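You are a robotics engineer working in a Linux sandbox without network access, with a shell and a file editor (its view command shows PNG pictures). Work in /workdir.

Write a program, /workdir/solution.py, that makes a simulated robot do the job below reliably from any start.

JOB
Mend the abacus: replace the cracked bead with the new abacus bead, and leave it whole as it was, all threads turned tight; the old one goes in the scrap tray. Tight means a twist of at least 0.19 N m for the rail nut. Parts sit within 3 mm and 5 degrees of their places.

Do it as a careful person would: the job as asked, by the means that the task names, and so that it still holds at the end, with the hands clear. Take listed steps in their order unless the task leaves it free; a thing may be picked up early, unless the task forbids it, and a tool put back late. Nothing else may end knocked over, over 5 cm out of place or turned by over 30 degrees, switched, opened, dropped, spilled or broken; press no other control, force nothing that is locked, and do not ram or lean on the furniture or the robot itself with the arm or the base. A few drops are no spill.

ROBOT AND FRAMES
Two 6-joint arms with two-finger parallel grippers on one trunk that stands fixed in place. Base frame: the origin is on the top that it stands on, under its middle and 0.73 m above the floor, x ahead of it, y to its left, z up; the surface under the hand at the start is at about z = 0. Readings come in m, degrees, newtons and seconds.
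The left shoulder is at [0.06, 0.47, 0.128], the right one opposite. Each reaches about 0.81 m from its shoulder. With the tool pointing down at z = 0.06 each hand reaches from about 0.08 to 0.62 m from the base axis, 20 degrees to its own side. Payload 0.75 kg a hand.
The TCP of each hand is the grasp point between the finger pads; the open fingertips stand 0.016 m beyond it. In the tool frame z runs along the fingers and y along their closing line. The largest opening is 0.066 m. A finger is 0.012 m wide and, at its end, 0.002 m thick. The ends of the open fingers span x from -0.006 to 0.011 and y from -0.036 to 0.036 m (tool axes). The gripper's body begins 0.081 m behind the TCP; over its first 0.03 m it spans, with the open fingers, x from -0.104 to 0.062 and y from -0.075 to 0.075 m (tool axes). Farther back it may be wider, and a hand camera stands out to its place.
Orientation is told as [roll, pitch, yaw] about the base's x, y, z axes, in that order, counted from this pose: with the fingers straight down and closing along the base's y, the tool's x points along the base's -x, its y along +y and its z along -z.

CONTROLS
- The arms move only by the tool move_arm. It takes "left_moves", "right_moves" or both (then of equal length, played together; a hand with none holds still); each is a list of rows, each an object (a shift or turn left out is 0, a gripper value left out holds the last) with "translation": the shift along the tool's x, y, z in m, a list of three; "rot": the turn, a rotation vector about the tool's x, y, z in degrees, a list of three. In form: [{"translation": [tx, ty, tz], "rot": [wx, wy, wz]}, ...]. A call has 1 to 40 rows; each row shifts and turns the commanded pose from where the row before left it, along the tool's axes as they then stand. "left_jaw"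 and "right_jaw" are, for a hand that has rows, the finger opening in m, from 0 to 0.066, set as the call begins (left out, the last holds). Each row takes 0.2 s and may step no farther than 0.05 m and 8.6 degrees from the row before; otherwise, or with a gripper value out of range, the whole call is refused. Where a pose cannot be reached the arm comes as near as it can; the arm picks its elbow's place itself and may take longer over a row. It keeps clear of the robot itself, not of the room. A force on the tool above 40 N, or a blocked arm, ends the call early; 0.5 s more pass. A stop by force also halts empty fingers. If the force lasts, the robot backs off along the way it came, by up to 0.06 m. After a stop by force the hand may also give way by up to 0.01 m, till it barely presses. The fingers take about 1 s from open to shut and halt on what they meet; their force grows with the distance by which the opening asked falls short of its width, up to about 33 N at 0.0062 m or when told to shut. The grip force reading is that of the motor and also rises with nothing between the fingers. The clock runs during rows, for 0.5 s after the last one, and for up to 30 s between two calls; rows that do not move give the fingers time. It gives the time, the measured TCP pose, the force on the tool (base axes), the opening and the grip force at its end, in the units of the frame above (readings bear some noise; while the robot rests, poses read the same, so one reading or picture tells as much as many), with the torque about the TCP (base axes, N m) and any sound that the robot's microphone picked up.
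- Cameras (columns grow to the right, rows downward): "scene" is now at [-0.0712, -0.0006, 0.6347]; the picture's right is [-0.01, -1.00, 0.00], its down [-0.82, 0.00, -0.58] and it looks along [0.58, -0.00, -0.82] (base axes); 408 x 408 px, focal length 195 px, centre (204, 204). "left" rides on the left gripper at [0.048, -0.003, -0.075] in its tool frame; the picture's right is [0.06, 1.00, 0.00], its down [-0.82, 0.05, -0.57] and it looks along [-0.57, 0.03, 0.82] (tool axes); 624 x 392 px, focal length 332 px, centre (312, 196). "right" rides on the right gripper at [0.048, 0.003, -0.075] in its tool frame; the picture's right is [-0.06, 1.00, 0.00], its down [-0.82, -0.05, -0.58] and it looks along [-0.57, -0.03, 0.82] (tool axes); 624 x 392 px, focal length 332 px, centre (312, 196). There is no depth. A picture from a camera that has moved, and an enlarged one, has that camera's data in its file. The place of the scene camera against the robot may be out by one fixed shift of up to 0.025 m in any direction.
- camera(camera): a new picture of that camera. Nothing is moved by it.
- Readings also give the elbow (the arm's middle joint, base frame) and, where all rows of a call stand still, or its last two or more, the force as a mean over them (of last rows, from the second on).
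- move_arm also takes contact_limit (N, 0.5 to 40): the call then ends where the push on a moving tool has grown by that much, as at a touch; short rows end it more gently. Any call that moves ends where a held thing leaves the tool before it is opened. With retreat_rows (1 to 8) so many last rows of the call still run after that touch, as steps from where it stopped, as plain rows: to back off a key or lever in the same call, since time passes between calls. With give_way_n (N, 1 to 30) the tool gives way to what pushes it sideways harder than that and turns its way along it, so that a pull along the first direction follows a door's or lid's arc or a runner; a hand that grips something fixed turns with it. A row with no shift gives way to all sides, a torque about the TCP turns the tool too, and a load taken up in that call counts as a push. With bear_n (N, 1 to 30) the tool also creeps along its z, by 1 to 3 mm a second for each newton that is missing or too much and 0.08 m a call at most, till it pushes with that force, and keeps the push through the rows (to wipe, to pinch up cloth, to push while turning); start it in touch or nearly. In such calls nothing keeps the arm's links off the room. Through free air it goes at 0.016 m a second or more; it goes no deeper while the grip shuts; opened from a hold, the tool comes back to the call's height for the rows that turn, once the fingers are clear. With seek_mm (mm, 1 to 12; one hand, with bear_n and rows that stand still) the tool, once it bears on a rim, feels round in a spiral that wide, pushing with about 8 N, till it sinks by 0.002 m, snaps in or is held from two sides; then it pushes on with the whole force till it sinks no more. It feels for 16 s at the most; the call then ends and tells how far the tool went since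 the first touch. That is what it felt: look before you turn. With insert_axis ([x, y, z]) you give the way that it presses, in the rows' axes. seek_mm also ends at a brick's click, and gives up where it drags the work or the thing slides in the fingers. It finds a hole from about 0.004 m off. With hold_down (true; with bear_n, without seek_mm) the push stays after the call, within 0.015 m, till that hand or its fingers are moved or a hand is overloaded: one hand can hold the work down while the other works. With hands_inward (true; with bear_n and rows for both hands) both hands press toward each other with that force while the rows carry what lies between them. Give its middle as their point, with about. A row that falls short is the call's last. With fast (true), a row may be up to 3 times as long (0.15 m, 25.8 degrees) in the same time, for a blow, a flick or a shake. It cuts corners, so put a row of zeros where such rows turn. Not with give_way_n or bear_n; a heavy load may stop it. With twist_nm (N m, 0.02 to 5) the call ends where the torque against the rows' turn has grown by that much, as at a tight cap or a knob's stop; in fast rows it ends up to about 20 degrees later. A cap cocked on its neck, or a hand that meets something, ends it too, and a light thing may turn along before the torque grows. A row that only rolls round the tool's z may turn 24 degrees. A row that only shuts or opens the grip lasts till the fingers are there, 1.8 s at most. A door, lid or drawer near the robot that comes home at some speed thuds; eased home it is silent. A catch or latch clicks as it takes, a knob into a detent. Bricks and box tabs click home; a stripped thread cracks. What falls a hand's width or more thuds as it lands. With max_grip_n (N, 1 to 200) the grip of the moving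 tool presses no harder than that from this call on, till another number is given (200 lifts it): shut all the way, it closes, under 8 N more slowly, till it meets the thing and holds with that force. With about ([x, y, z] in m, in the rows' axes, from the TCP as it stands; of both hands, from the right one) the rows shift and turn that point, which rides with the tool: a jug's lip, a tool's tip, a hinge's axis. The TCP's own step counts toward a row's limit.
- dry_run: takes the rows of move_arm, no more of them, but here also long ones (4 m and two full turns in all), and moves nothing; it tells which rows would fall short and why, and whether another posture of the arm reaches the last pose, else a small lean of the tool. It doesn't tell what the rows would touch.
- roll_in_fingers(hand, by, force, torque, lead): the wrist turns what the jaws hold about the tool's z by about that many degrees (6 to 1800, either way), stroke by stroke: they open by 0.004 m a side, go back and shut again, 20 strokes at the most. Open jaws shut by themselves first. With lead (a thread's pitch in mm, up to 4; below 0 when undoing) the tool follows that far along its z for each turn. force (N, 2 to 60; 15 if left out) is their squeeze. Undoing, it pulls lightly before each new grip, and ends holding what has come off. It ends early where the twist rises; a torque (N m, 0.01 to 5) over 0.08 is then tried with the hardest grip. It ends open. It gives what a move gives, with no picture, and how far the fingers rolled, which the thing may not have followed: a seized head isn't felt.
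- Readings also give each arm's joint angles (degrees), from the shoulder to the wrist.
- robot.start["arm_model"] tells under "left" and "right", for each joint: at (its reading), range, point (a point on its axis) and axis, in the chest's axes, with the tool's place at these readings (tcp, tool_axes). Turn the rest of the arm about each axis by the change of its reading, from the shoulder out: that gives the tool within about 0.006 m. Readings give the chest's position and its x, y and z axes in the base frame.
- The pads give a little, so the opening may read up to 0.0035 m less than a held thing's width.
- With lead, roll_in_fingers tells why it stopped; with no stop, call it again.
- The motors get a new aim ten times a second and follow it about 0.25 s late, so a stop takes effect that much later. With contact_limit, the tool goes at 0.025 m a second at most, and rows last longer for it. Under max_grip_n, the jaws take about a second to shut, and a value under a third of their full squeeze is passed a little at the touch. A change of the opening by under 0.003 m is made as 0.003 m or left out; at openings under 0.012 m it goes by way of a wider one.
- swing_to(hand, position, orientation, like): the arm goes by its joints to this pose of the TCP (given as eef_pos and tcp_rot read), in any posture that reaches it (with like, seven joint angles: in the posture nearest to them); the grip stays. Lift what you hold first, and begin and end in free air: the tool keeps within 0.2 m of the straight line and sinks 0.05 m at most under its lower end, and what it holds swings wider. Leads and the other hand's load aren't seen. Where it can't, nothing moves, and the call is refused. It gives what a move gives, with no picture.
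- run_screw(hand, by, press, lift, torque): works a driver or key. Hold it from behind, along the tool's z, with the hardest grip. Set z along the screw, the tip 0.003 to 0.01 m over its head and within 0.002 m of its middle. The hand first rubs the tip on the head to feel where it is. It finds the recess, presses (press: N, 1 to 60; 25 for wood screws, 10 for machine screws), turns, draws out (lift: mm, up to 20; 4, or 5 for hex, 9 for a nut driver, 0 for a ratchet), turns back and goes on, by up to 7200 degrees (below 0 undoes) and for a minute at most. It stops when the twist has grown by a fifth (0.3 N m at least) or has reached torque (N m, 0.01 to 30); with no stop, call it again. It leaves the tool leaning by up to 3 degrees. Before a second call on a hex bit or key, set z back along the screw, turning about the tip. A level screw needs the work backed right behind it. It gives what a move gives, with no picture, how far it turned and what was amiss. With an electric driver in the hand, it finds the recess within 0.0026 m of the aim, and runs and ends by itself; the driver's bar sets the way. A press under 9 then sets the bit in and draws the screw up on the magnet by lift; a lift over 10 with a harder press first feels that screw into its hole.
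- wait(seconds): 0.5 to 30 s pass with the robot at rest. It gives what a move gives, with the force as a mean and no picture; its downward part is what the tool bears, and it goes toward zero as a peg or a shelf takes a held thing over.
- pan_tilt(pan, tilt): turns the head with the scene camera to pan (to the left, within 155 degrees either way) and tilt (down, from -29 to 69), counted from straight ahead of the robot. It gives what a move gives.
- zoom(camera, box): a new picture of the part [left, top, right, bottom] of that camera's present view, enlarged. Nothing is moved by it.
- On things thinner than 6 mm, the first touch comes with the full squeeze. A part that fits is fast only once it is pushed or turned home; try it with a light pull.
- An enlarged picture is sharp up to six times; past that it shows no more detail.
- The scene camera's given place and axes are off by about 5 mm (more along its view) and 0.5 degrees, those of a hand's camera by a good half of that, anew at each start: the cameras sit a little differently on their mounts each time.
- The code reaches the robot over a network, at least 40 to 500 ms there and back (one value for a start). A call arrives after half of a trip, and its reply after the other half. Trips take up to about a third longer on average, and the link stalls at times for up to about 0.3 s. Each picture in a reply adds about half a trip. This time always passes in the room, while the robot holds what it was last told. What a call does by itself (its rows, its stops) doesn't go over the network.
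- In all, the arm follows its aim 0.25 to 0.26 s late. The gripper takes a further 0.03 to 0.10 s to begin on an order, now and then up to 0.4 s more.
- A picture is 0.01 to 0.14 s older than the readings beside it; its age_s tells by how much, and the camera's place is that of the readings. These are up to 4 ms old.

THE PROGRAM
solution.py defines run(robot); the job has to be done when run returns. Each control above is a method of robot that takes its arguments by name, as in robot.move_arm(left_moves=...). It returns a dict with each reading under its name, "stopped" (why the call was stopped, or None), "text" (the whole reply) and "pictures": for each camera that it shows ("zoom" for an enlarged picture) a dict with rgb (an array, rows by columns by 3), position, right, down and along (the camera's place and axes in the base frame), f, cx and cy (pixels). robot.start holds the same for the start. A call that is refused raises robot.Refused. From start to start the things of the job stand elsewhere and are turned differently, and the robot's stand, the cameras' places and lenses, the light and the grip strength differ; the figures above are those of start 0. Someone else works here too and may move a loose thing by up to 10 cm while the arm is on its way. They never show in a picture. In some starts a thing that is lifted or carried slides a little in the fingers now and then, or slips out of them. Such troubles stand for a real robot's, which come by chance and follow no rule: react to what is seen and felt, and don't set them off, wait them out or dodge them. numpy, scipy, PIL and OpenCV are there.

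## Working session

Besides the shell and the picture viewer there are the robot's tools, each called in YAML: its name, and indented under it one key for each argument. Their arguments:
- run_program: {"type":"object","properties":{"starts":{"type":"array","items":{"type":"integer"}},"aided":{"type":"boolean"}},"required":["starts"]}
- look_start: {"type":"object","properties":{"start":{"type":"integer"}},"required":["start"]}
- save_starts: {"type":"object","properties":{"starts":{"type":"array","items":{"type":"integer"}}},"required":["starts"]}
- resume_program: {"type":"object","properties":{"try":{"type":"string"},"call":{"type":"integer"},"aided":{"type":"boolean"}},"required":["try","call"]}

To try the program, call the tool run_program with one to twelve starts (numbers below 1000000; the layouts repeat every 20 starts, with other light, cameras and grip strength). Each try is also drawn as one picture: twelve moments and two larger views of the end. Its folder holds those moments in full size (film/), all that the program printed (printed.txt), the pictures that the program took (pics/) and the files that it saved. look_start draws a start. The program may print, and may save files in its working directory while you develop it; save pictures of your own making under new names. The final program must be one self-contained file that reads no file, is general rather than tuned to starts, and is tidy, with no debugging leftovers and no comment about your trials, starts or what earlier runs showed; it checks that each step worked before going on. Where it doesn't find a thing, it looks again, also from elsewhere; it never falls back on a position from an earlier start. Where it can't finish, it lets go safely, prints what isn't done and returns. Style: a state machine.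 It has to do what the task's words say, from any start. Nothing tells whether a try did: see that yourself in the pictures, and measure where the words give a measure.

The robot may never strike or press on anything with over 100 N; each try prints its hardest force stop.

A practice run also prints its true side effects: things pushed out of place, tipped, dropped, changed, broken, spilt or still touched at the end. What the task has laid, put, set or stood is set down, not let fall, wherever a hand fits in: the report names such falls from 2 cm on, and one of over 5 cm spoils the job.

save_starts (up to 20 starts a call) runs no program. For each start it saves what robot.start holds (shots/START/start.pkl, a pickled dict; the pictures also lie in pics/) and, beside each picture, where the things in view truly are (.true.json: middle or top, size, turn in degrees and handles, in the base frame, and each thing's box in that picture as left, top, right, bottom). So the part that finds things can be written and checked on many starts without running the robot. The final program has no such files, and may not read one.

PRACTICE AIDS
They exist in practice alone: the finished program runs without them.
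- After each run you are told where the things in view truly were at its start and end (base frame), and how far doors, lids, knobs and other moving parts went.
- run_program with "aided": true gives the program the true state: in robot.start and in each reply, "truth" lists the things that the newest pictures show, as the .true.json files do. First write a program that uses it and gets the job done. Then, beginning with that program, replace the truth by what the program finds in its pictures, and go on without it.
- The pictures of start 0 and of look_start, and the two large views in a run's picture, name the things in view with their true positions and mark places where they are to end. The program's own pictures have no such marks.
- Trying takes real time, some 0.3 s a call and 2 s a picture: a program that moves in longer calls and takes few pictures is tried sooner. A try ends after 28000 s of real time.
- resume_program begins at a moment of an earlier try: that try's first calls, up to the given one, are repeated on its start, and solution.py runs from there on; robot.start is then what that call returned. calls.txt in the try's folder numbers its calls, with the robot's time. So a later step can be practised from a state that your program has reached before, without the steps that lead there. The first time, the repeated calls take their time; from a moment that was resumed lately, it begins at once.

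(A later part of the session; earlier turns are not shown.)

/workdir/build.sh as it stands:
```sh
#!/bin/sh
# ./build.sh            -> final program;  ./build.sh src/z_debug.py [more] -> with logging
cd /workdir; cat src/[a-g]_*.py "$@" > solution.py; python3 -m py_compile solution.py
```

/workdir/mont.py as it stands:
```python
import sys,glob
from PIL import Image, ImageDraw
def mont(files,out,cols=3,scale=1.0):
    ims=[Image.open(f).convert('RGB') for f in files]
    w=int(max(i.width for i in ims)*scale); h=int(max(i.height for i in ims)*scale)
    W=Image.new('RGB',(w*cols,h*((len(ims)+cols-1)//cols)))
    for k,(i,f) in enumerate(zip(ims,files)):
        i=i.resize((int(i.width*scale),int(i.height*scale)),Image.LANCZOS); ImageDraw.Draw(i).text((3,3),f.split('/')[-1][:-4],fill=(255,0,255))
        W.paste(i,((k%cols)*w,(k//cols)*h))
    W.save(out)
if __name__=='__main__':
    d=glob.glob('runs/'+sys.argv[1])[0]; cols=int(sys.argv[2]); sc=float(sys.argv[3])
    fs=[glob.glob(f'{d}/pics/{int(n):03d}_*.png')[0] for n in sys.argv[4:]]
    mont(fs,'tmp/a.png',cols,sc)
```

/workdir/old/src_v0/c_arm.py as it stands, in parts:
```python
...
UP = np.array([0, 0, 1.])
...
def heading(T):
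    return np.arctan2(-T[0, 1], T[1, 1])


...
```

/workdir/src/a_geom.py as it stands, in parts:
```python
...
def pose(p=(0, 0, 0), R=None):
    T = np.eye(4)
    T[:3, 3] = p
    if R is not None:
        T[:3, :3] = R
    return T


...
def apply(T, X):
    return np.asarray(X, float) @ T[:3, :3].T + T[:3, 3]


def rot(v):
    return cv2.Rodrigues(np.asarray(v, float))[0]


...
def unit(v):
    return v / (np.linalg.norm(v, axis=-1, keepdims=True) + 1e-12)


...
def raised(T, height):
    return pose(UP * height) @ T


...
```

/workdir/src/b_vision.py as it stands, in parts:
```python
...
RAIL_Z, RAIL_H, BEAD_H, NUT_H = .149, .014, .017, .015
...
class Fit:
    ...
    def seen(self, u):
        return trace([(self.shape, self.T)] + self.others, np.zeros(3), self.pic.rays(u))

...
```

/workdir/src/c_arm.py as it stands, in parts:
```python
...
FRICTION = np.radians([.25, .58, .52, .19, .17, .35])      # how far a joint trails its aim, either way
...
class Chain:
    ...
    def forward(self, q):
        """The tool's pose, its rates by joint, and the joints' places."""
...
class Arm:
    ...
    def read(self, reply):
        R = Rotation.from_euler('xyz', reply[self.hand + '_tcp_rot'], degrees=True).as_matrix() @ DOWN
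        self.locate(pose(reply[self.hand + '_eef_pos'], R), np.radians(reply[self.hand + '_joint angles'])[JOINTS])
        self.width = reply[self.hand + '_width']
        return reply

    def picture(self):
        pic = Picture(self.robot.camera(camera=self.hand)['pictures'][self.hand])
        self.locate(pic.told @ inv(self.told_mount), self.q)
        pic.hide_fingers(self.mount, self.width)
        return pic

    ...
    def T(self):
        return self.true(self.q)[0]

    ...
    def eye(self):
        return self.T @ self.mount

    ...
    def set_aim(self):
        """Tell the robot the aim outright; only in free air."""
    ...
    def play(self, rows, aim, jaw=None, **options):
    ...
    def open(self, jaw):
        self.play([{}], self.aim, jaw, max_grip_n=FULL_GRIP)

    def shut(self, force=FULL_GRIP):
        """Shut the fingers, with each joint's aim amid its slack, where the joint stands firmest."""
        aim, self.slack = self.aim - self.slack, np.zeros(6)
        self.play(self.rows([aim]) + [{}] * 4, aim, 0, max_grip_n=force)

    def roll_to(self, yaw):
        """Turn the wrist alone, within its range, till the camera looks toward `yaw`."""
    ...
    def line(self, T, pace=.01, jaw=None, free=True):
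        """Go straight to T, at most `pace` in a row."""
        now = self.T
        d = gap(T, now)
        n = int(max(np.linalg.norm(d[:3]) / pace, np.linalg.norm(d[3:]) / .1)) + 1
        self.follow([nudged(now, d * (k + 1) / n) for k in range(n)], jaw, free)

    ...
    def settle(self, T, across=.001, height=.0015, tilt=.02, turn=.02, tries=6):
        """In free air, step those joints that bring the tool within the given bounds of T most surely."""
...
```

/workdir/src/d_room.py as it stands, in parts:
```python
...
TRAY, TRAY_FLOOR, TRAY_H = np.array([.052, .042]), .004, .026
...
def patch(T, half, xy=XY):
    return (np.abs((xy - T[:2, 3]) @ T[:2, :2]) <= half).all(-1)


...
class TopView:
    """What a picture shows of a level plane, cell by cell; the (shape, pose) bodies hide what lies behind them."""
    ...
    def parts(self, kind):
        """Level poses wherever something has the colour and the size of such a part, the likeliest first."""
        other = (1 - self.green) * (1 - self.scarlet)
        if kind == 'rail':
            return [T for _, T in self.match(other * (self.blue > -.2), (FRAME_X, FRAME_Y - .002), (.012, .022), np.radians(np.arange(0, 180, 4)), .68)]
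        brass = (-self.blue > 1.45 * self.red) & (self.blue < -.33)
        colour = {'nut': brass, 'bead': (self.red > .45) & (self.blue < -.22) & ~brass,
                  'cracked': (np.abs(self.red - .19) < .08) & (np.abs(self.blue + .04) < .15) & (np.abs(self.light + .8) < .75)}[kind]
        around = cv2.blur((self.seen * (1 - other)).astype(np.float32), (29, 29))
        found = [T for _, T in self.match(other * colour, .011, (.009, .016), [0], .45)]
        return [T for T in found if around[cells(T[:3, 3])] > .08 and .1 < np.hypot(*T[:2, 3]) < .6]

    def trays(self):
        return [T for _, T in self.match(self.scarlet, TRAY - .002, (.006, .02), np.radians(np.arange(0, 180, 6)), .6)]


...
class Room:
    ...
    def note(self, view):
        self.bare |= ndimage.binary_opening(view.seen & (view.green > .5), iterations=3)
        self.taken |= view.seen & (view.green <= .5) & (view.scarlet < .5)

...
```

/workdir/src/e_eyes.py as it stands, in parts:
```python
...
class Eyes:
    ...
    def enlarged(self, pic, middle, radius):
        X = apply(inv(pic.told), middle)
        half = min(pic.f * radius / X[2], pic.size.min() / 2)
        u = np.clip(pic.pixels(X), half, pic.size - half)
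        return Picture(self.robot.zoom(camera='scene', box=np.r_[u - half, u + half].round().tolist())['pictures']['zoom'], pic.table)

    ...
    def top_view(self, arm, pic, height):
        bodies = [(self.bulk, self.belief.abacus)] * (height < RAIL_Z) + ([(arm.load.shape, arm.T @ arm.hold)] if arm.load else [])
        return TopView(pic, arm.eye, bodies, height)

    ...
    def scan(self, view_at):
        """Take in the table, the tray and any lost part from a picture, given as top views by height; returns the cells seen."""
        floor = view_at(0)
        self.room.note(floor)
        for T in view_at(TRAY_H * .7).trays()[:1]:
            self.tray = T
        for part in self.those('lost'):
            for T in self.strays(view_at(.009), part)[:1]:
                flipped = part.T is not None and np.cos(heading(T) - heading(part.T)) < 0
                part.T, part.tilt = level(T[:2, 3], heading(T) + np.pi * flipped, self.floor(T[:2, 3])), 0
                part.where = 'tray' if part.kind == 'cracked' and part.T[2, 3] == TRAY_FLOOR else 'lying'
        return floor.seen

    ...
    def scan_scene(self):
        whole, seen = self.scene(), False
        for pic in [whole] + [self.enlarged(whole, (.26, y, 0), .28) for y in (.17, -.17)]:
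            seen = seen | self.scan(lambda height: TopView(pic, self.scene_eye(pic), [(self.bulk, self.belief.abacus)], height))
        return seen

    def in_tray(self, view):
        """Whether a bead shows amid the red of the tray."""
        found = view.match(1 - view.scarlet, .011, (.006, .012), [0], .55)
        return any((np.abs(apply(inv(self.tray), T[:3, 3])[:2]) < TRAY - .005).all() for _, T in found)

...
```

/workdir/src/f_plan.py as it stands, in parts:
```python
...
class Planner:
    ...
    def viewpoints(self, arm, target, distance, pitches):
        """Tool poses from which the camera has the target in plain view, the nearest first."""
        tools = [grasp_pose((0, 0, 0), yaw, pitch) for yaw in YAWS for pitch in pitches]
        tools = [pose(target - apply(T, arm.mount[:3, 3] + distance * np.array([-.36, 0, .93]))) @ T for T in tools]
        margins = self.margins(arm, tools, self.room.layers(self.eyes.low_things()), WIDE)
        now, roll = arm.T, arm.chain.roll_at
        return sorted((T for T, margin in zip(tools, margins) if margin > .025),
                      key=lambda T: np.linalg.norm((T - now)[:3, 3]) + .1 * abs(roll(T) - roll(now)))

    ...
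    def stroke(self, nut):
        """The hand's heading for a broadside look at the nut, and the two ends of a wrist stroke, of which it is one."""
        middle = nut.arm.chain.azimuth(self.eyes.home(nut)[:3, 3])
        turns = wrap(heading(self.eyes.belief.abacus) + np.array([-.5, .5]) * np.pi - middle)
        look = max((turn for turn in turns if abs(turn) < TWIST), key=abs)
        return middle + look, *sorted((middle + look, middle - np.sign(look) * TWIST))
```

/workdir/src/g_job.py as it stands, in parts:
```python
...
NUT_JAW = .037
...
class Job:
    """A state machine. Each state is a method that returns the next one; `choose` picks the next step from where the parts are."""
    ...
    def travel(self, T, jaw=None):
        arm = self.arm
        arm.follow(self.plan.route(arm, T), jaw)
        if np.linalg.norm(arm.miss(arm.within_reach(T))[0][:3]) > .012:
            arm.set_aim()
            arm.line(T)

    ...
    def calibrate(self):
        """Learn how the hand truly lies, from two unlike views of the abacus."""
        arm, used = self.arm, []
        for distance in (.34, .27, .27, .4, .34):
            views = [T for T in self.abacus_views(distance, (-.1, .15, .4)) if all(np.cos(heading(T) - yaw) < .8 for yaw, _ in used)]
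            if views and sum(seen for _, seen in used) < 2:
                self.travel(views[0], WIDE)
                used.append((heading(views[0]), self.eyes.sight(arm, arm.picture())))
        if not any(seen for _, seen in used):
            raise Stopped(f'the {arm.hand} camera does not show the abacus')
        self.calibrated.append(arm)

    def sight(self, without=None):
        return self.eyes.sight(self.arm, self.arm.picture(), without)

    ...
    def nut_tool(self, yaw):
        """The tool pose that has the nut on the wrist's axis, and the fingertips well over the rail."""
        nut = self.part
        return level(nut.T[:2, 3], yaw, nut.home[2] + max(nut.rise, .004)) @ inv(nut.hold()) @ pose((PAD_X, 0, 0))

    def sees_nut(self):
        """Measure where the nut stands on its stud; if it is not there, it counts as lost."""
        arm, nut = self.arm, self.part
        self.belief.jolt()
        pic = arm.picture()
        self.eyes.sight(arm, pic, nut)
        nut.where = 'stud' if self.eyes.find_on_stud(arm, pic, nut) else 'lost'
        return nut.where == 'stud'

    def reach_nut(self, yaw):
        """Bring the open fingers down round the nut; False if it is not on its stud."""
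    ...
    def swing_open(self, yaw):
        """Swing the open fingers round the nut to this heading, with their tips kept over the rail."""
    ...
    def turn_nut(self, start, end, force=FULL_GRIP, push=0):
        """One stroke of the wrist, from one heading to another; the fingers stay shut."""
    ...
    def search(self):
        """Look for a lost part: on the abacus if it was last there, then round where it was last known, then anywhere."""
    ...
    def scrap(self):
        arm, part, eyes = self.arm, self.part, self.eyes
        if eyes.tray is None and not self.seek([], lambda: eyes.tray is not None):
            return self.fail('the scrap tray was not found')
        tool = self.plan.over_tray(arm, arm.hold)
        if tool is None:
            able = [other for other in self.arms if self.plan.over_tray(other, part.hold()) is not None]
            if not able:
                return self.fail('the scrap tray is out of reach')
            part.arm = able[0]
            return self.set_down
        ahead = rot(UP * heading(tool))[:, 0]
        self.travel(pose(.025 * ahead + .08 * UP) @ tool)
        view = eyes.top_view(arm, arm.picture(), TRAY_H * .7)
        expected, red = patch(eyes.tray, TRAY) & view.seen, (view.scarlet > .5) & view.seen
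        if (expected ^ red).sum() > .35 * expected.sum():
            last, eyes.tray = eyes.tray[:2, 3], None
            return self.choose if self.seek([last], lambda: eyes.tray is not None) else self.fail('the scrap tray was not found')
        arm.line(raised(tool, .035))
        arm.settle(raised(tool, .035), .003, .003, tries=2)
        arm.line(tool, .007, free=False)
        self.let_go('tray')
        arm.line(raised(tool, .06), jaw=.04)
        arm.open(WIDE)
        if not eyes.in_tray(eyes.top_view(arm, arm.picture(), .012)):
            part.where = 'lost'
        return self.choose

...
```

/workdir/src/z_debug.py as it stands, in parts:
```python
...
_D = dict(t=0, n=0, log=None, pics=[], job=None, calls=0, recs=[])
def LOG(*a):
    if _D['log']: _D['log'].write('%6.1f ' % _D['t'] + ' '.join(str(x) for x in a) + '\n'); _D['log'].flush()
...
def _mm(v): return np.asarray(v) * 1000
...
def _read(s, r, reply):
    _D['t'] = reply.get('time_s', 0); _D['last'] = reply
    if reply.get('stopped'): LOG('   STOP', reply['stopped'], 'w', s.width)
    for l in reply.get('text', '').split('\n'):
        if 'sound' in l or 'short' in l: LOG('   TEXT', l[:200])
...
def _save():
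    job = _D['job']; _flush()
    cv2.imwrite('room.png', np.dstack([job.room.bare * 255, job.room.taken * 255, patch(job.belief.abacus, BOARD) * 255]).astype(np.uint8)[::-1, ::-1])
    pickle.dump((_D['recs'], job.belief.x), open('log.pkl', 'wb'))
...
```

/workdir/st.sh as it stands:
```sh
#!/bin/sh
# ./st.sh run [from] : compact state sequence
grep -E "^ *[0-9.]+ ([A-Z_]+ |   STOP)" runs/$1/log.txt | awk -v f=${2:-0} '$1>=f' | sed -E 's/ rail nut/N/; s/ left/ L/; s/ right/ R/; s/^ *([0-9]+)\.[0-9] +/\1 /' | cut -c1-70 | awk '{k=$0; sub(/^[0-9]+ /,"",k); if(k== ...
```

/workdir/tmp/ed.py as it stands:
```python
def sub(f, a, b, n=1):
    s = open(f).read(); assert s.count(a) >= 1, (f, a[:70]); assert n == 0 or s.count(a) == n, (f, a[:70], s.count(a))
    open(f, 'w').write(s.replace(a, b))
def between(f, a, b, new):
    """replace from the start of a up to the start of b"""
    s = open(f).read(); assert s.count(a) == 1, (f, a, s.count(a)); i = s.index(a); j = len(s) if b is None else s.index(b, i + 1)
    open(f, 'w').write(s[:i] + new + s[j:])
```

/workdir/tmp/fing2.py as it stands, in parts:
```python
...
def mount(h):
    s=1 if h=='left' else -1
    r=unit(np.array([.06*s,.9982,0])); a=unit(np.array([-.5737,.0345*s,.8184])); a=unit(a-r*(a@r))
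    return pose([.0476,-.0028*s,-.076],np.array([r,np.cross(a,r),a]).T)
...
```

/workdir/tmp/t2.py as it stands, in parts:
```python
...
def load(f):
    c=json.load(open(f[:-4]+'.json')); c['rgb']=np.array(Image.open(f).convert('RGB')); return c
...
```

```bash
cd /workdir && cat src/x_insert.py | sed -n '60,118p' | cut -c1-200; awk '$1>=500' runs/012_start4/log.txt | grep -v "  fit \|  like \|line\|settle\|sight" | cut -c1-260 | sed -n '/ROLL/,$p' | head -24
```

```text
            lag = arm.aim - arm.q
            r = arm.read(self.robot.move_arm(**{arm.hand + '_moves': [{}] * 2}, bear_n=6, seek_mm=4)); note()
            LOG('   SEEK', TXT(r))
            arm.aim = arm.q + arm.sag(arm.q)
            arm.read(self.robot.wait(seconds=.5)); note()
        elif way == 1:
            arm.settle(tool(part.entry + .004), .001, .0015, .02, .1, tries=3); note()
            arm.line(tool(part.entry - .004), .003, free=False); note()
            for k in range(10):
                if sunk(): break
                miss, J = arm.miss(arm.within_reach(tool(part.entry - .004)))
                lateral = np.hypot(*miss[:2])
                want = np.r_[unit(miss[:2]) * min(.0025, 1.5 * lateral), -.001 * (lateral < .0012 or self.where()[2] > 0), 0, 0, 0]
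                w = np.array([1, 1, 1, .03, .03, .03])[:, None]
                A = J * w
                change = np.linalg.solve(A.T @ A + np.diag([.003, .03, .03, .0003, .0003, .003]), A.T @ want)
                change *= np.linalg.norm(want[:3]) / np.linalg.norm((J @ change)[:3])
                arm.play(arm.rows([arm.aim + change]), arm.aim + change); note()
        else:
            shift = np.zeros(3)
            for k in range(7):
                arm.follow([pose(shift) @ tool(part.entry + h) for h in ((.004, .008, .008) if k else ()) + (.005, .002, -.001, -.004)], free=False); note()
                if sunk(): break
                shift[:2] += .8 * arm.miss(tool(part.entry))[0][:2]
        ok = sunk(); seen = eyes.load_on_frame(arm)
        LOG('TRIAL', 'seek slide peck'.split()[way], ok, '%.1fs' % (_D['t'] - t0), 'seen', None if seen is None else _mm(seen[2, 3] - STUD_TOP).round(1), 'moved', _g(gap(arm.hold, hold0)), ' '.join(tr
        if ok and self.n >= 15:
            part.rise = (arm.T @ arm.hold)[2, 3] - part.home[2]
            self.let_go('stud'); return self.seat
        if ok: self.pulls_free()
        else: arm.line(tool(part.entry + .012), .005, free=False)
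        if way == 0 and arm.load:
            LOG('   AFTER', _mm(self.where())); arm.set_aim()
        self.belief.jolt()
        return self.choose
    def seat(self):
        nut, arm = self.part, self.arm
        look, far = self.plan.stroke(nut); low = 0
        for _ in range(14):
            xy = self.face_nut(look)
            low += nut.rise < .0012
            if low >= 3: break
            self.turn_nut(xy, look, max(look, far), min(look, far), LIGHT_GRIP, push=.002 * (nut.rise > .0045))
        middle = (look + far) / 2
        for k in range(4):
            arm.roll(wrap(heading(arm.T) - heading(self.belief.abacus) - middle) if k else (look - far) / 2)
            arm.settle(self.nut_tool(xy, middle), .0008, .0012, .03, .3)
            lag = arm.aim - arm.q; t0 = _D['t']; T0 = arm.T
            r = arm.read(self.robot.roll_in_fingers(hand=arm.hand, by=200, force=20, torque=TIGHT, lead=1))
            LOG('ROLL %.0fs' % (_D['t'] - t0), _g(gap(arm.T, T0)), r['stopped'], TXT(r), list(r) if k == 0 else '')
            arm.aim = arm.q + lag
            arm.line(raised(arm.T, .02), jaw=NUT_JAW, free=False); arm.set_aim()
            arm.line(self.nut_tool(xy, wrap(heading(arm.T) - heading(self.belief.abacus))))
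            if r['stopped']: break
        arm.roll(wrap(heading(arm.T) - heading(self.belief.abacus) - middle))
        arm.settle(self.nut_tool(xy, middle), .0008, .0012, .03, .3)
        arm.grip(0); self.curve(-3, 14, 'undo'); self.curve(4, 30, 'on', 1.3); arm.grip(NUT_JAW)
        arm.line(raised(arm.T, .03)); nut.where = 'done'
        return self.finish
 570.8 ROLL 14s [1.9  0.79 0.24] [ 0.05  0.18 16.96] the twist at the wrist rose to the torque asked for fingers rolled: 30.0 strokes: 2 stopped: the twist at the wrist rose to the torque asked for ['stopped', 'text', 'time_s', 'left_eef_pos', 'left_tcp_rot', 
 572.8     set_aim [0.   0.   0.   0.   0.03 0.  ]
 578.8     grip 0 () w 0.0243
 591.8 CURVE undo 19:0.25/1.1 23:0.10/0.8 26:0.07/0.4 29:0.11/0.4 32:0.17/0.4 34:0.15/0.8 37:0.25/1.0 40:0.36/1.2 43:0.26/1.0 47:0.28/0.8 49:0.22/0.9 53:0.14/0.6 55:0.14/0.9 59:0.15/0.6
 617.5    STOP stopped in row 1 (left hand): the held thing left the tool; the commanded pose is now the measured one w 0.0
 619.4 CURVE on 56:-0.11/-0.7 52:-0.22/-0.7 48:-0.28/-0.9 44:-0.31/-0.9 40:-0.32/-1.1 36:-0.38/-1.0 33:-0.44/-1.4 29:-0.50/-1.3 25:-0.52/-1.3 21:-0.47/-1.3 17:-0.47/-1.4 13:-0.47/-1.5 8:-0.30/-1.0 4:-0.16/-0.4 0:-0.28/-0.8 -4:-0.31/-1.0 -7:-0.44/-1.3 -12:-0.51
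 620.9     grip 0.037 () w 0.037
 622.4 FINISH far rail nut left
 627.1     set_aim [0. 0. 0. 0. 0. 0.]
 628.4    travel left [250. 420. 320.] yaw -17 lean 1 top 320 miss [-1.07  0.52  2.37]
 628.4 REPORT far rail nut left
```

```bash
cd /workdir && cat > lg.sh <<'E'
#!/bin/sh
awk -v a=$2 -v b=$3 '$1>=a && $1<=b' runs/$1/log.txt | grep -v "  fit \|  like " | cut -c1-${4:-150}
E
chmod +x lg.sh; ./st.sh 017_start6 330 | cut -c1-700; echo; ./st.sh 017_start18 330 | cut -c1-700; echo; ./st.sh 017_start8 330; echo; ./st.sh 017_start12 330;  echo; ./st.sh 017_start7 330; echo;  ./st.sh 017_start5; ./lg.sh 017_start6 372 425 | head -60
```

```text
| 332 TAKE_OFF bead L | 351 SET_DOWN bead L | 362 TAKE_OFF cracked bead L | 379 SCRAP cracked bead L (x29) | 872 FINISH cracked bead L | 884 REPORT cracked bead L 

| 332 SET_DOWN bead L | 342 TAKE_OFF bead L | 358 SET_DOWN bead L | 368 TAKE_OFF cracked bead L | 386 SCRAP cracked bead L (x29) | 840 FINISH cracked bead L | 855 REPORT cracked bead L 

| 337 SET_DOWN bead L | 349 TAKE_OFF cracked bead L | 367 SCRAP cracked bead L | 367 SET_DOWN cracked bead L | 367 FINISH cracked bead L | 373 REPORT cracked bead L 

| 345 SET_DOWN rail L | 357 TAKE_OFF bead L | 371 SET_DOWN bead L | 384 TAKE_OFF bead L | 409 SET_DOWN bead L | 421 TAKE_OFF cracked bead L | 439 SCRAP cracked bead L | 439 SET_DOWN cracked bead L | 439 FINISH cracked bead L | 445 REPORT cracked bead L 

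| 341 SET_DOWN rail L | 353 TAKE_OFF bead L | 370 SET_DOWN bead L | 382 TAKE_OFF bead L | 404 SET_DOWN bead L | 417 TAKE_OFF cracked bead L | 440 SCRAP cracked bead L | 459 PICK_UP new bead L | 491 SET_DOWN new bead R | 491 FINISH new bead R | 496 REPORT new bead R 

| 0 SURVEY   | 6 INSPECT   | 20 SEARCH new bead L | 26 UNSCREW nearN L | 124 LIFT_NUT nearN L | 128 SET_DOWN nearN L | 131 STOP stopped in row 8 (left hand): the held thing L the tool; the  | 131 RECOVER nearN L | 137 SEARCH nearN L 
 374.5     settle True 3.4s [0.67 1.13 1.05] -> [-0.57  0.15 -0.36] [-0.2   0.03  0.04]
 376.1     shut () w 0.0273 z 99.9
 379.8     line [239.  97. 188.] miss [ 1.26 -1.64  2.22] [-0.29 -0.25 -0.01]
 379.8     gauge True [ 1.04  0.06 -0.14] [-0.22  0.02  0.01]
 379.8 SCRAP cracked bead left
 384.5    travel left [ 287. -165.  103.] yaw -66 lean 30 top 215 miss [ 2.83 -0.68 -4.52]
 388.9    travel left [279.  44. 239.] yaw -90 lean 22 top 239 miss [-0.31 -0.14  6.56]
 388.9     scan v066 tray None [('near rail nut', array([258.92, 319.54])), ('far rail nut', array([354.86, -32.53])), ('rail', array([131.01, 238.93]
 393.3    travel left [250. 420. 320.] yaw -17 lean 0 top 320 miss [-1.15  0.8  -1.  ]
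 393.3     scan v069 tray [ 277.27 -143.92] [('near rail nut', array([258.92, 319.54])), ('far rail nut', array([354.86, -32.53])), ('rail', array([13
 393.3     scan v069 tray [ 277.27 -143.92] [('near rail nut', array([258.92, 319.54])), ('far rail nut', array([354.86, -32.53])), ('rail', array([13
 393.3     scan v069 tray [ 277.3  -144.05] [('near rail nut', array([258.92, 319.54])), ('far rail nut', array([354.86, -32.53])), ('rail', array([13
 393.3 SCRAP cracked bead left
 401.4    travel left [ 287. -165.  104.] yaw -66 lean 30 top 316 miss [-2.15  1.08 -3.99]
 405.8    travel left [279.  45. 239.] yaw -90 lean 23 top 239 miss [-0.93 -1.68  0.4 ]
 405.8     scan v071 tray None [('near rail nut', array([258.92, 319.54])), ('far rail nut', array([354.86, -32.53])), ('rail', array([131.01, 238.93]
 410.3    travel left [250. 420. 320.] yaw -17 lean 1 top 320 miss [ 1.35  1.4  -1.01]
 410.3     scan v074 tray [ 277.26 -143.93] [('near rail nut', array([258.92, 319.54])), ('far rail nut', array([354.86, -32.53])), ('rail', array([13
 410.3     scan v074 tray [ 277.26 -143.93] [('near rail nut', array([258.92, 319.54])), ('far rail nut', array([354.86, -32.53])), ('rail', array([13
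 410.3     scan v074 tray [ 277.32 -144.03] [('near rail nut', array([258.92, 319.54])), ('far rail nut', array([354.86, -32.53])), ('rail', array([13
 410.3 SCRAP cracked bead left
 418.4    travel left [ 287. -165.  104.] yaw -66 lean 30 top 316 miss [-3.05  1.54  0.34]
 423.1    travel left [279.  45. 239.] yaw -90 lean 22 top 239 miss [-0.14 -4.01  6.06]
 423.1     scan v076 tray None [('near rail nut', array([258.92, 319.54])), ('far rail nut', array([354.86, -32.53])), ('rail', array([131.01, 238.93]
```

```bash
cd /workdir && python3 - <<'E'
from mont import mont
import re
def after(run, t, n):
    out=[]
    for l in open(f'runs/{run}/log.txt'):
        m=re.search(r' v(\d\d\d) ', l)
        if m and float(l.split()[0])>=t and int(m.group(1)) not in out: out.append(int(m.group(1)))
    return out[:n]
a=after('017_start18',388,1)[0]; b=after('017_start0',418,1)[0]
mont(['runs/017_start6/v065.jpg','runs/017_start6/v066.jpg','runs/017_start18/v%03d.jpg'%(a-1),'runs/017_start18/v%03d.jpg'%a,'runs/017_start0/v%03d.jpg'%(b-1),'runs/017_start0/v%03d.jpg'%b],'tmp/a.png',3,.7)
import cv2, numpy as np
cv2.imwrite('tmp/b.png', np.vstack([np.hstack([cv2.imread(f'runs/017_start{n}/room.png') for n in r]) for r in ((7,8),(12,6))]))
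E
```

```text
(no output)
```

View /workdir/tmp/a.png

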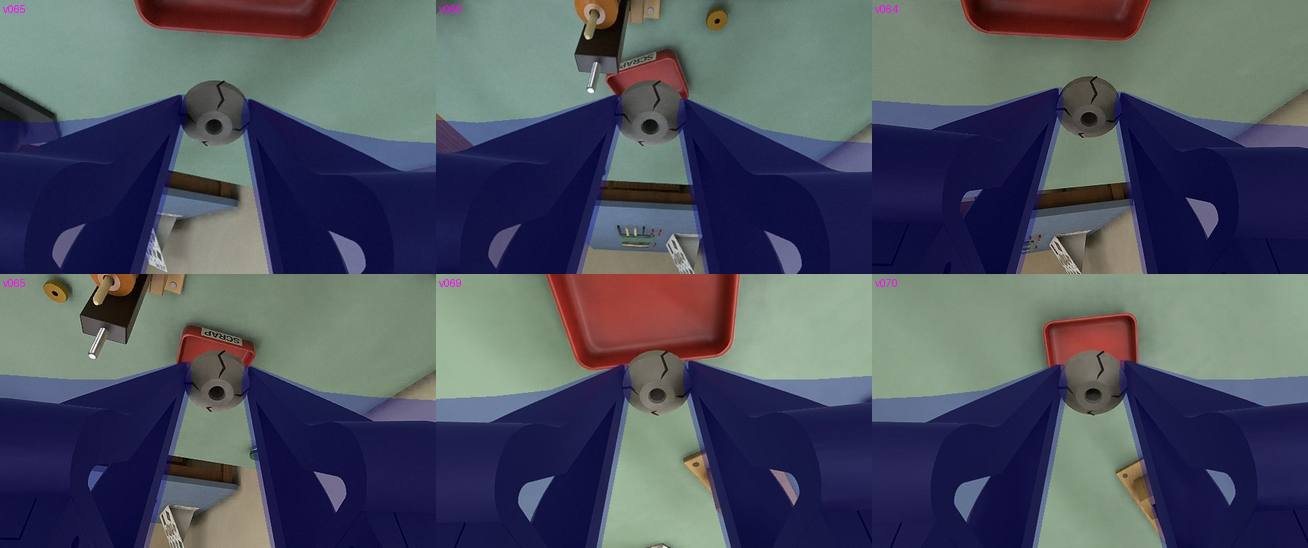

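View /workdir/tmp/b.png

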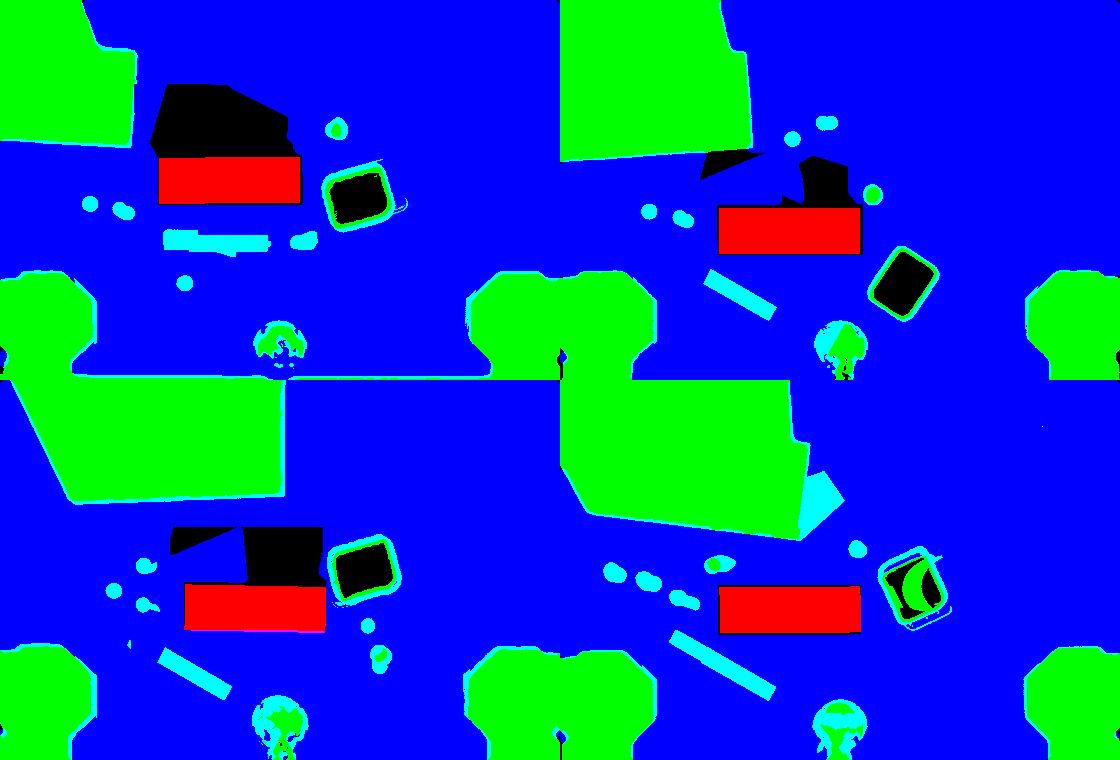

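```bash
cd /workdir && for s in 3 9 14; do ./st.sh 017_start$s | sed 's/the twist at the wrist rose to the torque asked for/ok/g'; echo; done; grep -c "slide True" runs/017_*/log.txt | tr '\n' ' '; grep "slide False\|gauge False\|lying False\|stud False\|sight False\|on_frame None\|TRUTH" runs/017_*/log.txt | cut -c6-150 | awk -F: '{k=$1; n[k]++; if(n[k]<=4) print}'
```

```text
| 0 SURVEY   | 5 INSPECT   | 20 SEARCH new bead L | 26 UNSCREW nearN L | 134 LIFT_NUT nearN L | 139 SET_DOWN nearN L | 150 UNSCREW farN L | 257 LIFT_NUT farN L | 261 SET_DOWN farN L | 271 TAKE_OFF rail L | 283 SET_DOWN rail L | 294 TAKE_OFF bead L | 310 SET_DOWN bead L | 322 TAKE_OFF bead L | 340 SET_DOWN bead L | 352 TAKE_OFF cracked bead L | 369 SCRAP cracked bead L | 383 PICK_UP new bead L | 383 LOOK_CLOSER new bead L | 402 SEARCH new bead R | 410 PICK_UP new bead R | 410 LOOK_CLOSER new bead R | 416 SEARCH new bead R | 425 PICK_UP new bead R | 445 SET_DOWN new bead L | 455 PICK_UP new bead L | 470 PUT_ON new bead L | 487 PICK_UP bead L | 500 PUT_ON bead L | 517 PICK_UP bead L | 533 PUT_ON bead L | 551 PICK_UP rail L | 563 SET_DOWN rail L | 572 PICK_UP rail L | 581 PUT_ON rail L | 602 PICK_UP nearN L | 614 PUT_ON nearN L | 638 SCREW_ON nearN L | 727 TIGHTEN nearN L | 747 STOP ok w 0.0389 | 754 PICK_UP farN L | 772 PUT_ON farN L | 788 SCREW_ON farN L | 879 TIGHTEN farN L | 941 STOP ok w 0.0658 | 948 CHECK  L | 950 FINISH  L | 956 REPORT  L 

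| 0 SURVEY   | 10 INSPECT   | 28 SEARCH new bead R | 33 UNSCREW nearN R | 164 LIFT_NUT nearN R | 169 SET_DOWN nearN R | 179 UNSCREW farN R | 323 LIFT_NUT farN L | 328 SET_DOWN farN L | 338 TAKE_OFF rail L | 361 SET_DOWN rail R | 375 TAKE_OFF bead R | 395 SET_DOWN bead R | 406 TAKE_OFF bead R | 427 SET_DOWN bead R | 439 TAKE_OFF cracked bead R | 462 SCRAP cracked bead R | 477 PICK_UP new bead R | 493 PUT_ON new bead R | 521 PICK_UP bead R | 534 PUT_ON bead R | 560 PICK_UP bead R | 574 PUT_ON bead R | 594 PICK_UP rail R | 609 PUT_ON rail R | 630 PICK_UP nearN R | 643 PUT_ON nearN R (x2) | 682 SCREW_ON nearN R | 791 TIGHTEN nearN R | 826 STOP ok w 0.066 | 834 PICK_UP farN R | 855 PUT_ON farN L | 876 SCREW_ON farN L | 967 TIGHTEN farN L | 999 STOP ok w 0.0367 | 1004 CHECK  L | 1015 FINISH  R | 1019 REPORT  R 

| 0 SURVEY   | 8 INSPECT   | 23 SEARCH new bead L | 29 UNSCREW nearN L | 138 LIFT_NUT nearN L | 142 SET_DOWN nearN L | 154 UNSCREW farN L | 288 LIFT_NUT farN L | 293 SET_DOWN farN L | 303 TAKE_OFF rail L | 319 SET_DOWN rail L | 331 TAKE_OFF bead L | 344 SET_DOWN bead L | 357 TAKE_OFF bead L | 378 SET_DOWN bead L | 389 TAKE_OFF cracked bead L | 408 SCRAP cracked bead L | 424 PICK_UP new bead L | 454 SET_DOWN new bead R | 466 PICK_UP new bead R | 485 PUT_ON new bead L | 502 PICK_UP bead L | 513 PUT_ON bead L | 529 PICK_UP bead L | 543 PUT_ON bead L | 561 PICK_UP rail L | 575 PUT_ON rail L | 590 PICK_UP nearN L | 602 PUT_ON nearN L | 617 SCREW_ON nearN L | 704 TIGHTEN nearN L | 734 STOP ok w 0.0365 | 740 PICK_UP farN L | 754 PUT_ON farN L | 772 SCREW_ON farN L | 858 TIGHTEN farN L | 883 STOP ok w 0.0387 | 887 CHECK  L | 890 FINISH  L | 896 REPORT  L 

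runs/017_start0/log.txt:6 runs/017_start12/log.txt:0 runs/017_start13/log.txt:6 runs/017_start14/log.txt:6 runs/017_start18/log.txt:0 runs/017_start3/log.txt:6 runs/017_start4/log.txt:6 runs/017_start5/log.txt:0 runs/017_start6/log.txt:0 runs/017_start7/log.txt:0 runs/017_start8/log.txt:0 runs/017_start9/log.txt:6 017_start0/log.txt: 493.6     gauge False [-0.04  0.12 -1.68] [-0.72  0.05  0.02]
017_start0/log.txt: 493.6     on_frame None belief [-0.28 -1.44 84.34]
017_start0/log.txt: 524.7     gauge False [-0.5   0.03 -0.94] [-0.1  -0.12  0.  ]
017_start0/log.txt: 524.7     on_frame None belief [  0.66  -0.52 102.14]
017_start13/log.txt: 497.2     gauge False [ 0.68  0.01 -2.54] [-0.14  0.61  0.  ]
017_start13/log.txt: 497.2     on_frame None belief [ 0.04 -0.31 84.61]
017_start13/log.txt: 527.3     gauge False [ 1.32 -0.06 -2.86] [ 0.39  0.23 -0.01]
017_start13/log.txt: 527.3     on_frame None belief [ -0.68  -0.47 100.52]
017_start14/log.txt: 497.5     gauge False [ 0.36  0.   -0.52] [-0.23 -0.33  0.01]
017_start14/log.txt: 497.5     on_frame None belief [-0.34  0.93 82.6 ]
017_start14/log.txt: 525.3     gauge False [-0.16  0.07 -1.08] [-0.33  0.32  0.01]
017_start14/log.txt: 525.3     on_frame None belief [ -1.02   0.72 100.31]
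017_start3/log.txt: 375.0       TRUTH [('ked bead', [0.239, -0.119, 0.1], 13)]
017_start3/log.txt: 402.2     lying False [ 253.42 -541.86    0.  ] yaw -0.0 tilt 0
017_start3/log.txt: 416.8     lying False [ 253.37 -541.61    0.  ] yaw -0.0 tilt 0
017_start3/log.txt: 483.8     gauge False [ 0.23 -0.15 -1.05] [ 1.27  0.97 -0.04]
017_start4/log.txt: 469.1     gauge False [ 0.29  0.05 -1.74] [-0.43  0.33  0.01]
017_start4/log.txt: 469.1     on_frame None belief [-1.16  0.15 85.07]
017_start4/log.txt: 501.4     gauge False [ 0.96 -0.05 -3.  ] [0.01 0.96 0.  ]
017_start4/log.txt: 501.4     on_frame None belief [  0.59  -0.42 102.68]
017_start9/log.txt: 517.2     gauge False [ 0.3  -0.1  -1.47] [ 0.45  0.03 -0.01]
017_start9/log.txt: 517.2     on_frame None belief [ 0.25 -1.   86.46]
017_start9/log.txt: 555.7     gauge False [ 1.01 -0.01 -1.6 ] [ 0.21  0.56 -0.01]
017_start9/log.txt: 555.7     on_frame None belief [ -0.07  -0.88 103.45]
```

```bash
cd /workdir && ./lg.sh 017_start3 20 27 260 | grep -v redness; ./lg.sh 017_start3 551 581 | grep -v "line\|settle"; ./lg.sh 017_start9 643 682 | grep -v "settle" | cut -c1-120; python3 - <<'E'
from mont import mont
mont(['runs/017_start3/v%03d.jpg'%k for k in range(10,19)],'tmp/a.png',5,.6)
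E
```

```text
  20.8    travel left [261. 142. 246.] yaw 180 lean 9 top 262 miss [1.64 2.1  0.11]
  20.8     sight True [193.09 147.63] 270.70
  20.8 SEARCH new bead left
  26.6    travel left [250. 420. 320.] yaw -17 lean 0 top 320 miss [ 0.93 -2.4  -1.01]
  26.6     scan v017 tray [257.24 -94.11] [('new bead', array([ 253.42, -541.86]))]
  26.6     scan v017 tray [257.36 -86.04] [('new bead', array([ 253.42, -541.86]))]
  26.6     scan v017 tray [257.56 -94.26] [('new bead', array([ 253.42, -541.86]))]
  26.6 UNSCREW near rail nut left
 551.3 PICK_UP rail left
 556.4    travel left [405. 130.  57.] yaw -90 lean 1 top 215 miss [-2.81 -1.45 -1.91]
 556.4     lying True [404.12 129.91   0.  ] yaw -90.7 tilt 3
 558.4     lying True [404.04 128.5    0.  ] yaw -90.5 tilt 2
 561.7     shut () w 0.0293 z 18.1
 563.4     gauge True [-3.38  0.03  5.18] [0.03 0.38 0.18]
 563.4 SET_DOWN rail left
 566.4    travel left [357. 161.  63.] yaw -120 lean 0 top 63 miss [ 0.74 -1.64  2.84]
 566.4     gauge True [-3.4   0.04  5.27] [-0.08  0.3   0.14]
 572.0     lying True [353.84 160.26   0.  ] yaw -120.2 tilt 0
 572.0 PICK_UP rail left
 573.9    travel left [353. 159.  58.] yaw -120 lean 0 top 60 miss [-1.2  -0.37 -1.28]
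 573.9     lying True [353.77 160.12   0.  ] yaw -120.2 tilt 0
 575.9     lying True [353.69 160.46   0.  ] yaw -120.2 tilt 0
 579.5     shut () w 0.0296 z 17.4
 643.3     line [ 179. -156.   58.] miss [ 2.56 -1.13 -1.04] [-0.32 -0.23  0.09]
 643.3     gauge True [ 1.04 -0.07 -1.11] [ 0.18  1.69 -0.  ]
 643.3 PUT_ON near rail nut right
 649.1    travel right [263. -95. 206.] yaw 180 lean 2 top 215 miss [ 2.85 -0.41 -0.28]
 649.1     gauge True [ 1.43 -0.06 -1.63] [0.21 2.48 0.  ]
 649.1     sight True [280.59  -0.13] 89.59
 651.5     line [277. -96. 199.] miss [ 1.96  0.77 -3.81] [-0.21 -0.27 -0.14]
 651.5     gauge True [ 1.68 -0.04 -1.9 ] [0.27 2.84 0.  ]
 655.7     line [277. -96. 186.] miss [-0.25  0.16 -4.28] [-0.46  0.19  0.14]
 668.1     slide False 12.4s [-0.25  0.16 -0.28] -> [ 0.66 -0.31  2.76] [-0.77  0.16 -0.26]
 669.5     line [277. -96. 202.] miss [-0.93  1.55  0.47] [0.44 0.12 0.35]
 669.5 PUT_ON near rail nut right
 670.7     line [262. -96. 206.] miss [-1.72  1.42  1.91] [ 0.37 -0.22  0.49]
 670.7     gauge True [ 1.67 -0.05 -1.84] [0.27 3.13 0.  ]
 670.7     sight True [281.25  -0.32] 89.61
 673.1     line [278. -96. 199.] miss [ 0.49 -0.89 -2.21] [-0.17  0.25 -0.07]
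 673.1     gauge True [ 1.52 -0.04 -1.66] [0.27 2.88 0.  ]
 678.1     line [278. -96. 186.] miss [ 0.1  -0.34 -0.13] [-0.38  0.19 -0.09]
 678.1     slide True 0.0s [ 0.1  -0.34  3.87] -> [ 0.1  -0.34  3.87] [-0.38  0.19 -0.09]
 678.1     gauge True [ 1.78 -0.07 -1.54] [0.17 4.98 0.01]
 678.1     on_frame (array([-95.29,   0.31, 168.76]), array([168.76, 168.76])) belief [-95.9    1.38 168.67]
 680.2     line [278. -96. 183.] miss [-0.99 -0.69 -2.38] [-0.44  0.66 -0.06]
 680.2     gauge True [ 1.99 -0.04 -1.62] [0.03 6.26 0.02]
 680.2     on_frame (array([-95.3 ,   0.3 , 168.86]), array([168.86, 168.86])) belief [-96.11   0.19 168.74]
```

View /workdir/tmp/a.png

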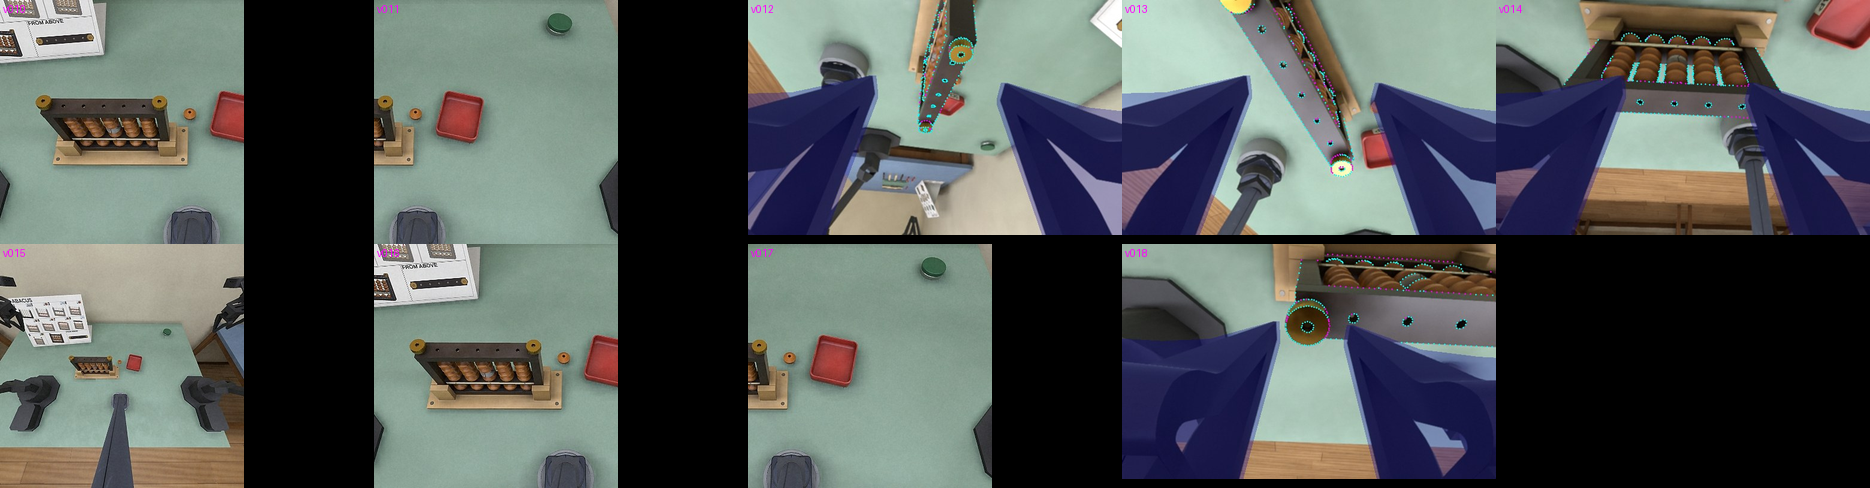

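```bash
cd /workdir && python3 - <<'E'
exec(open('tmp/ed.py').read())
f='src/d_room.py'
sub(f, ".1 < np.hypot(*T[:2, 3]) < .6]", ".1 < np.hypot(*T[:2, 3]) < .6 and abs(T[1, 3]) < .5]")
f='src/e_eyes.py'
sub(f, "        bodies = [(self.bulk, self.belief.abacus)] * (height < RAIL_Z) + ([(arm.load.shape, arm.T @ arm.hold)] if arm.load else [])\n        return TopView(pic, arm.eye, bodies, height)",
 "        load = [(arm.load.shape, arm.T @ arm.hold)] if arm.load else []\n        return TopView(pic, arm.eye, load if height > RAIL_Z else load + [(self.bulk, self.belief.abacus)], height)")
sub(f, "for pic in [whole] + [self.enlarged(whole, (.26, y, 0), .28) for y in (.17, -.17)]:", "for pic in [self.enlarged(whole, (.26, y, 0), .28) for y in (.17, -.17)] + [whole]:")
sub(f, """        for T in view_at(TRAY_H * .7).trays()[:1]:
            self.tray = T
""", """        if self.tray is None:
            self.tray = next(iter(view_at(TRAY_H * .7).trays()), None)
""")
sub(f, "    def in_tray(self, view):", '''    def sees_tray(self, view):
        """Whether the tray stands where it was last seen."""
        red, inner, outer = view.scarlet > .5, patch(self.tray, TRAY - .016) & view.seen, ~patch(self.tray, TRAY + .016) & view.seen
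        return inner.sum() > 30 and red[inner].mean() > .8 and (red & outer & patch(self.tray, TRAY + .06)).sum() < 60

    def in_tray(self, view):''')
f='src/f_plan.py'
sub(f, "        tools = [pose(target - apply(T, arm.mount[:3, 3] + distance * np.array([-.36, 0, .93]))) @ T for T in tools]",
 "        ray = unit(np.array([-.19 if arm.load else -.39, 0, 1]))\n        tools = [pose(target - apply(T, arm.mount[:3, 3] + distance * ray)) @ T for T in tools]")
f='src/g_job.py'
between(f, "        ahead = rot(UP * heading(tool))[:, 0]", "            last, eyes.tray = eyes.tray[:2, 3], None", '''        self.travel(tool @ pose(-.1 * UP))
        if not eyes.sees_tray(eyes.top_view(arm, arm.picture(), TRAY_H * .7)):
''')
sub(f, """                used.append((heading(views[0]), self.eyes.sight(arm, arm.picture())))
""", """                pic = arm.picture()
                used.append((heading(views[0]), self.eyes.sight(arm, pic)))
                if used[-1][1]:
                    self.room.note(self.eyes.top_view(arm, pic, 0))
""")
f='src/c_arm.py'
sub(f, "        self.width = reply[self.hand + '_width']\n", "        self.width, self.twist = reply[self.hand + '_width'], reply[self.hand + '_moment'] @ R[:, 2]\n")
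f='src/z_debug.py'
sub(f, "    if reply.get('stopped'): LOG(", "    if _D['t'] > _D.get('cap', 1350): raise RuntimeError('time cap')\n    if reply.get('stopped'): LOG(")
E
cat > src/x_tight.py <<'E'


class Trial(Job):
    n = 0
    def choose(self):
        if not self.cracked: return self.inspect
        self.n += 1
        if self.n > 4: return self.finish
        self.part = self.eyes.nuts[(self.n - 1) // 2]
        return self.trial
    def curve(self, name, stepdeg, n, limit=9):
        arm = self.arm; out = []; T0 = arm.T; q0 = arm.q[5]
        for k in range(n):
            arm.roll_to(self.aimed - np.radians(stepdeg)); self.aimed -= np.radians(stepdeg)
            d = _mm((arm.T - T0)[:3, 3])
            out.append('%.0f:%.2f(%.1f,%.1f)' % (np.degrees(abs(arm.q[5] - q0)), arm.twist, np.hypot(*d[:2]), d[2]))
            if abs(arm.twist) > limit or np.hypot(*d[:2]) > 5: break
        LOG('CURVE', name, ' '.join(out))
    def regrip(self, yaw):
        arm = self.arm
        self.swing_open(yaw); arm.settle(self.nut_tool(yaw), .001, .0015, .03, .3, tries=4)
    def step(self, deg, **o):
        arm = self.arm; T, J, _ = arm.chain.forward(arm.aim); change = np.eye(6)[5] * np.radians(deg) * np.sign(J[3:, 5] @ T[:3, 2])
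        arm.slack[5] = np.sign(change[5]) * FRICTION[5]; n = int(abs(deg) / 8.01) + 1 if o else 1
        arm.play([{'rot': [0, 0, deg / n]}] * n, arm.aim + change, **o)
    def curve(self, name, deg, n, limit=9):
        arm = self.arm; out = []; T0 = arm.T; q0 = arm.q[5]
        for k in range(n):
            self.step(deg); d = _mm((arm.T - T0)[:3, 3])
            out.append('%.0f:%.2f(%.1f,%.1f)' % (np.degrees(abs(arm.q[5] - q0)), arm.twist, np.hypot(*d[:2]), d[2]))
            if abs(arm.twist) > limit or np.hypot(*d[:2]) > 5: break
        LOG('CURVE', name, ' '.join(out))
    def trial(self):
        nut = self.part; look, low, high = self.plan.stroke(nut)
        self.reach_nut(look); arm = self.arm
        self.turn_nut(low, low + 2.5 - 1.3 * (self.n % 2 == 0))
        self.regrip(high); self.curve('free', 6, 3); arm.shut()
        if self.n % 2:
            self.curve('A', 12, 20, .45)
        else:
            q0 = arm.q[5]; T0 = arm.T
            try: self.step(240, twist_nm=.2); r = None
            except Stopped as e: r = str(e)
            LOG('CURVE B %.0f:%.2f' % (np.degrees(abs(arm.q[5] - q0)), arm.twist), _mm((arm.T - T0)[:3, 3]), r, _D['last']['text'][:200].replace('\n', ' '))
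            arm.open(NUT_JAW); LOG('CURVE   opened', _mm((arm.T - T0)[:3, 3]))
            arm.line(raised(arm.T, .02), free=False); arm.set_aim(); self.reach_nut(look)
        mid = (low + high) / 2
        self.regrip(mid + .4); self.sees_nut(); LOG('CURVE rise %.1f' % (nut.rise * 1000)); arm.settle(self.nut_tool(mid), .001, .0015, .03, .6, tries=4); arm.shut()
        if self.n in (1, 4): self.curve('again', 6, 10, .5)
        else: self.curve('undo', -4, 12)
        arm.open(NUT_JAW)
        return self.choose
    def recover(self):
        Job.recover(self); return self.choose


def run(robot):
    _D['log'] = open('log.txt', 'w'); _D['job'] = job = Trial(robot); _D['cap'] = 480
    try: job.run()
    except Exception: LOG(traceback.format_exc()); print(traceback.format_exc()[-500:])
    finally: _save()
E
./build.sh src/z_debug.py src/x_tight.py
```

```text
(no output)
```

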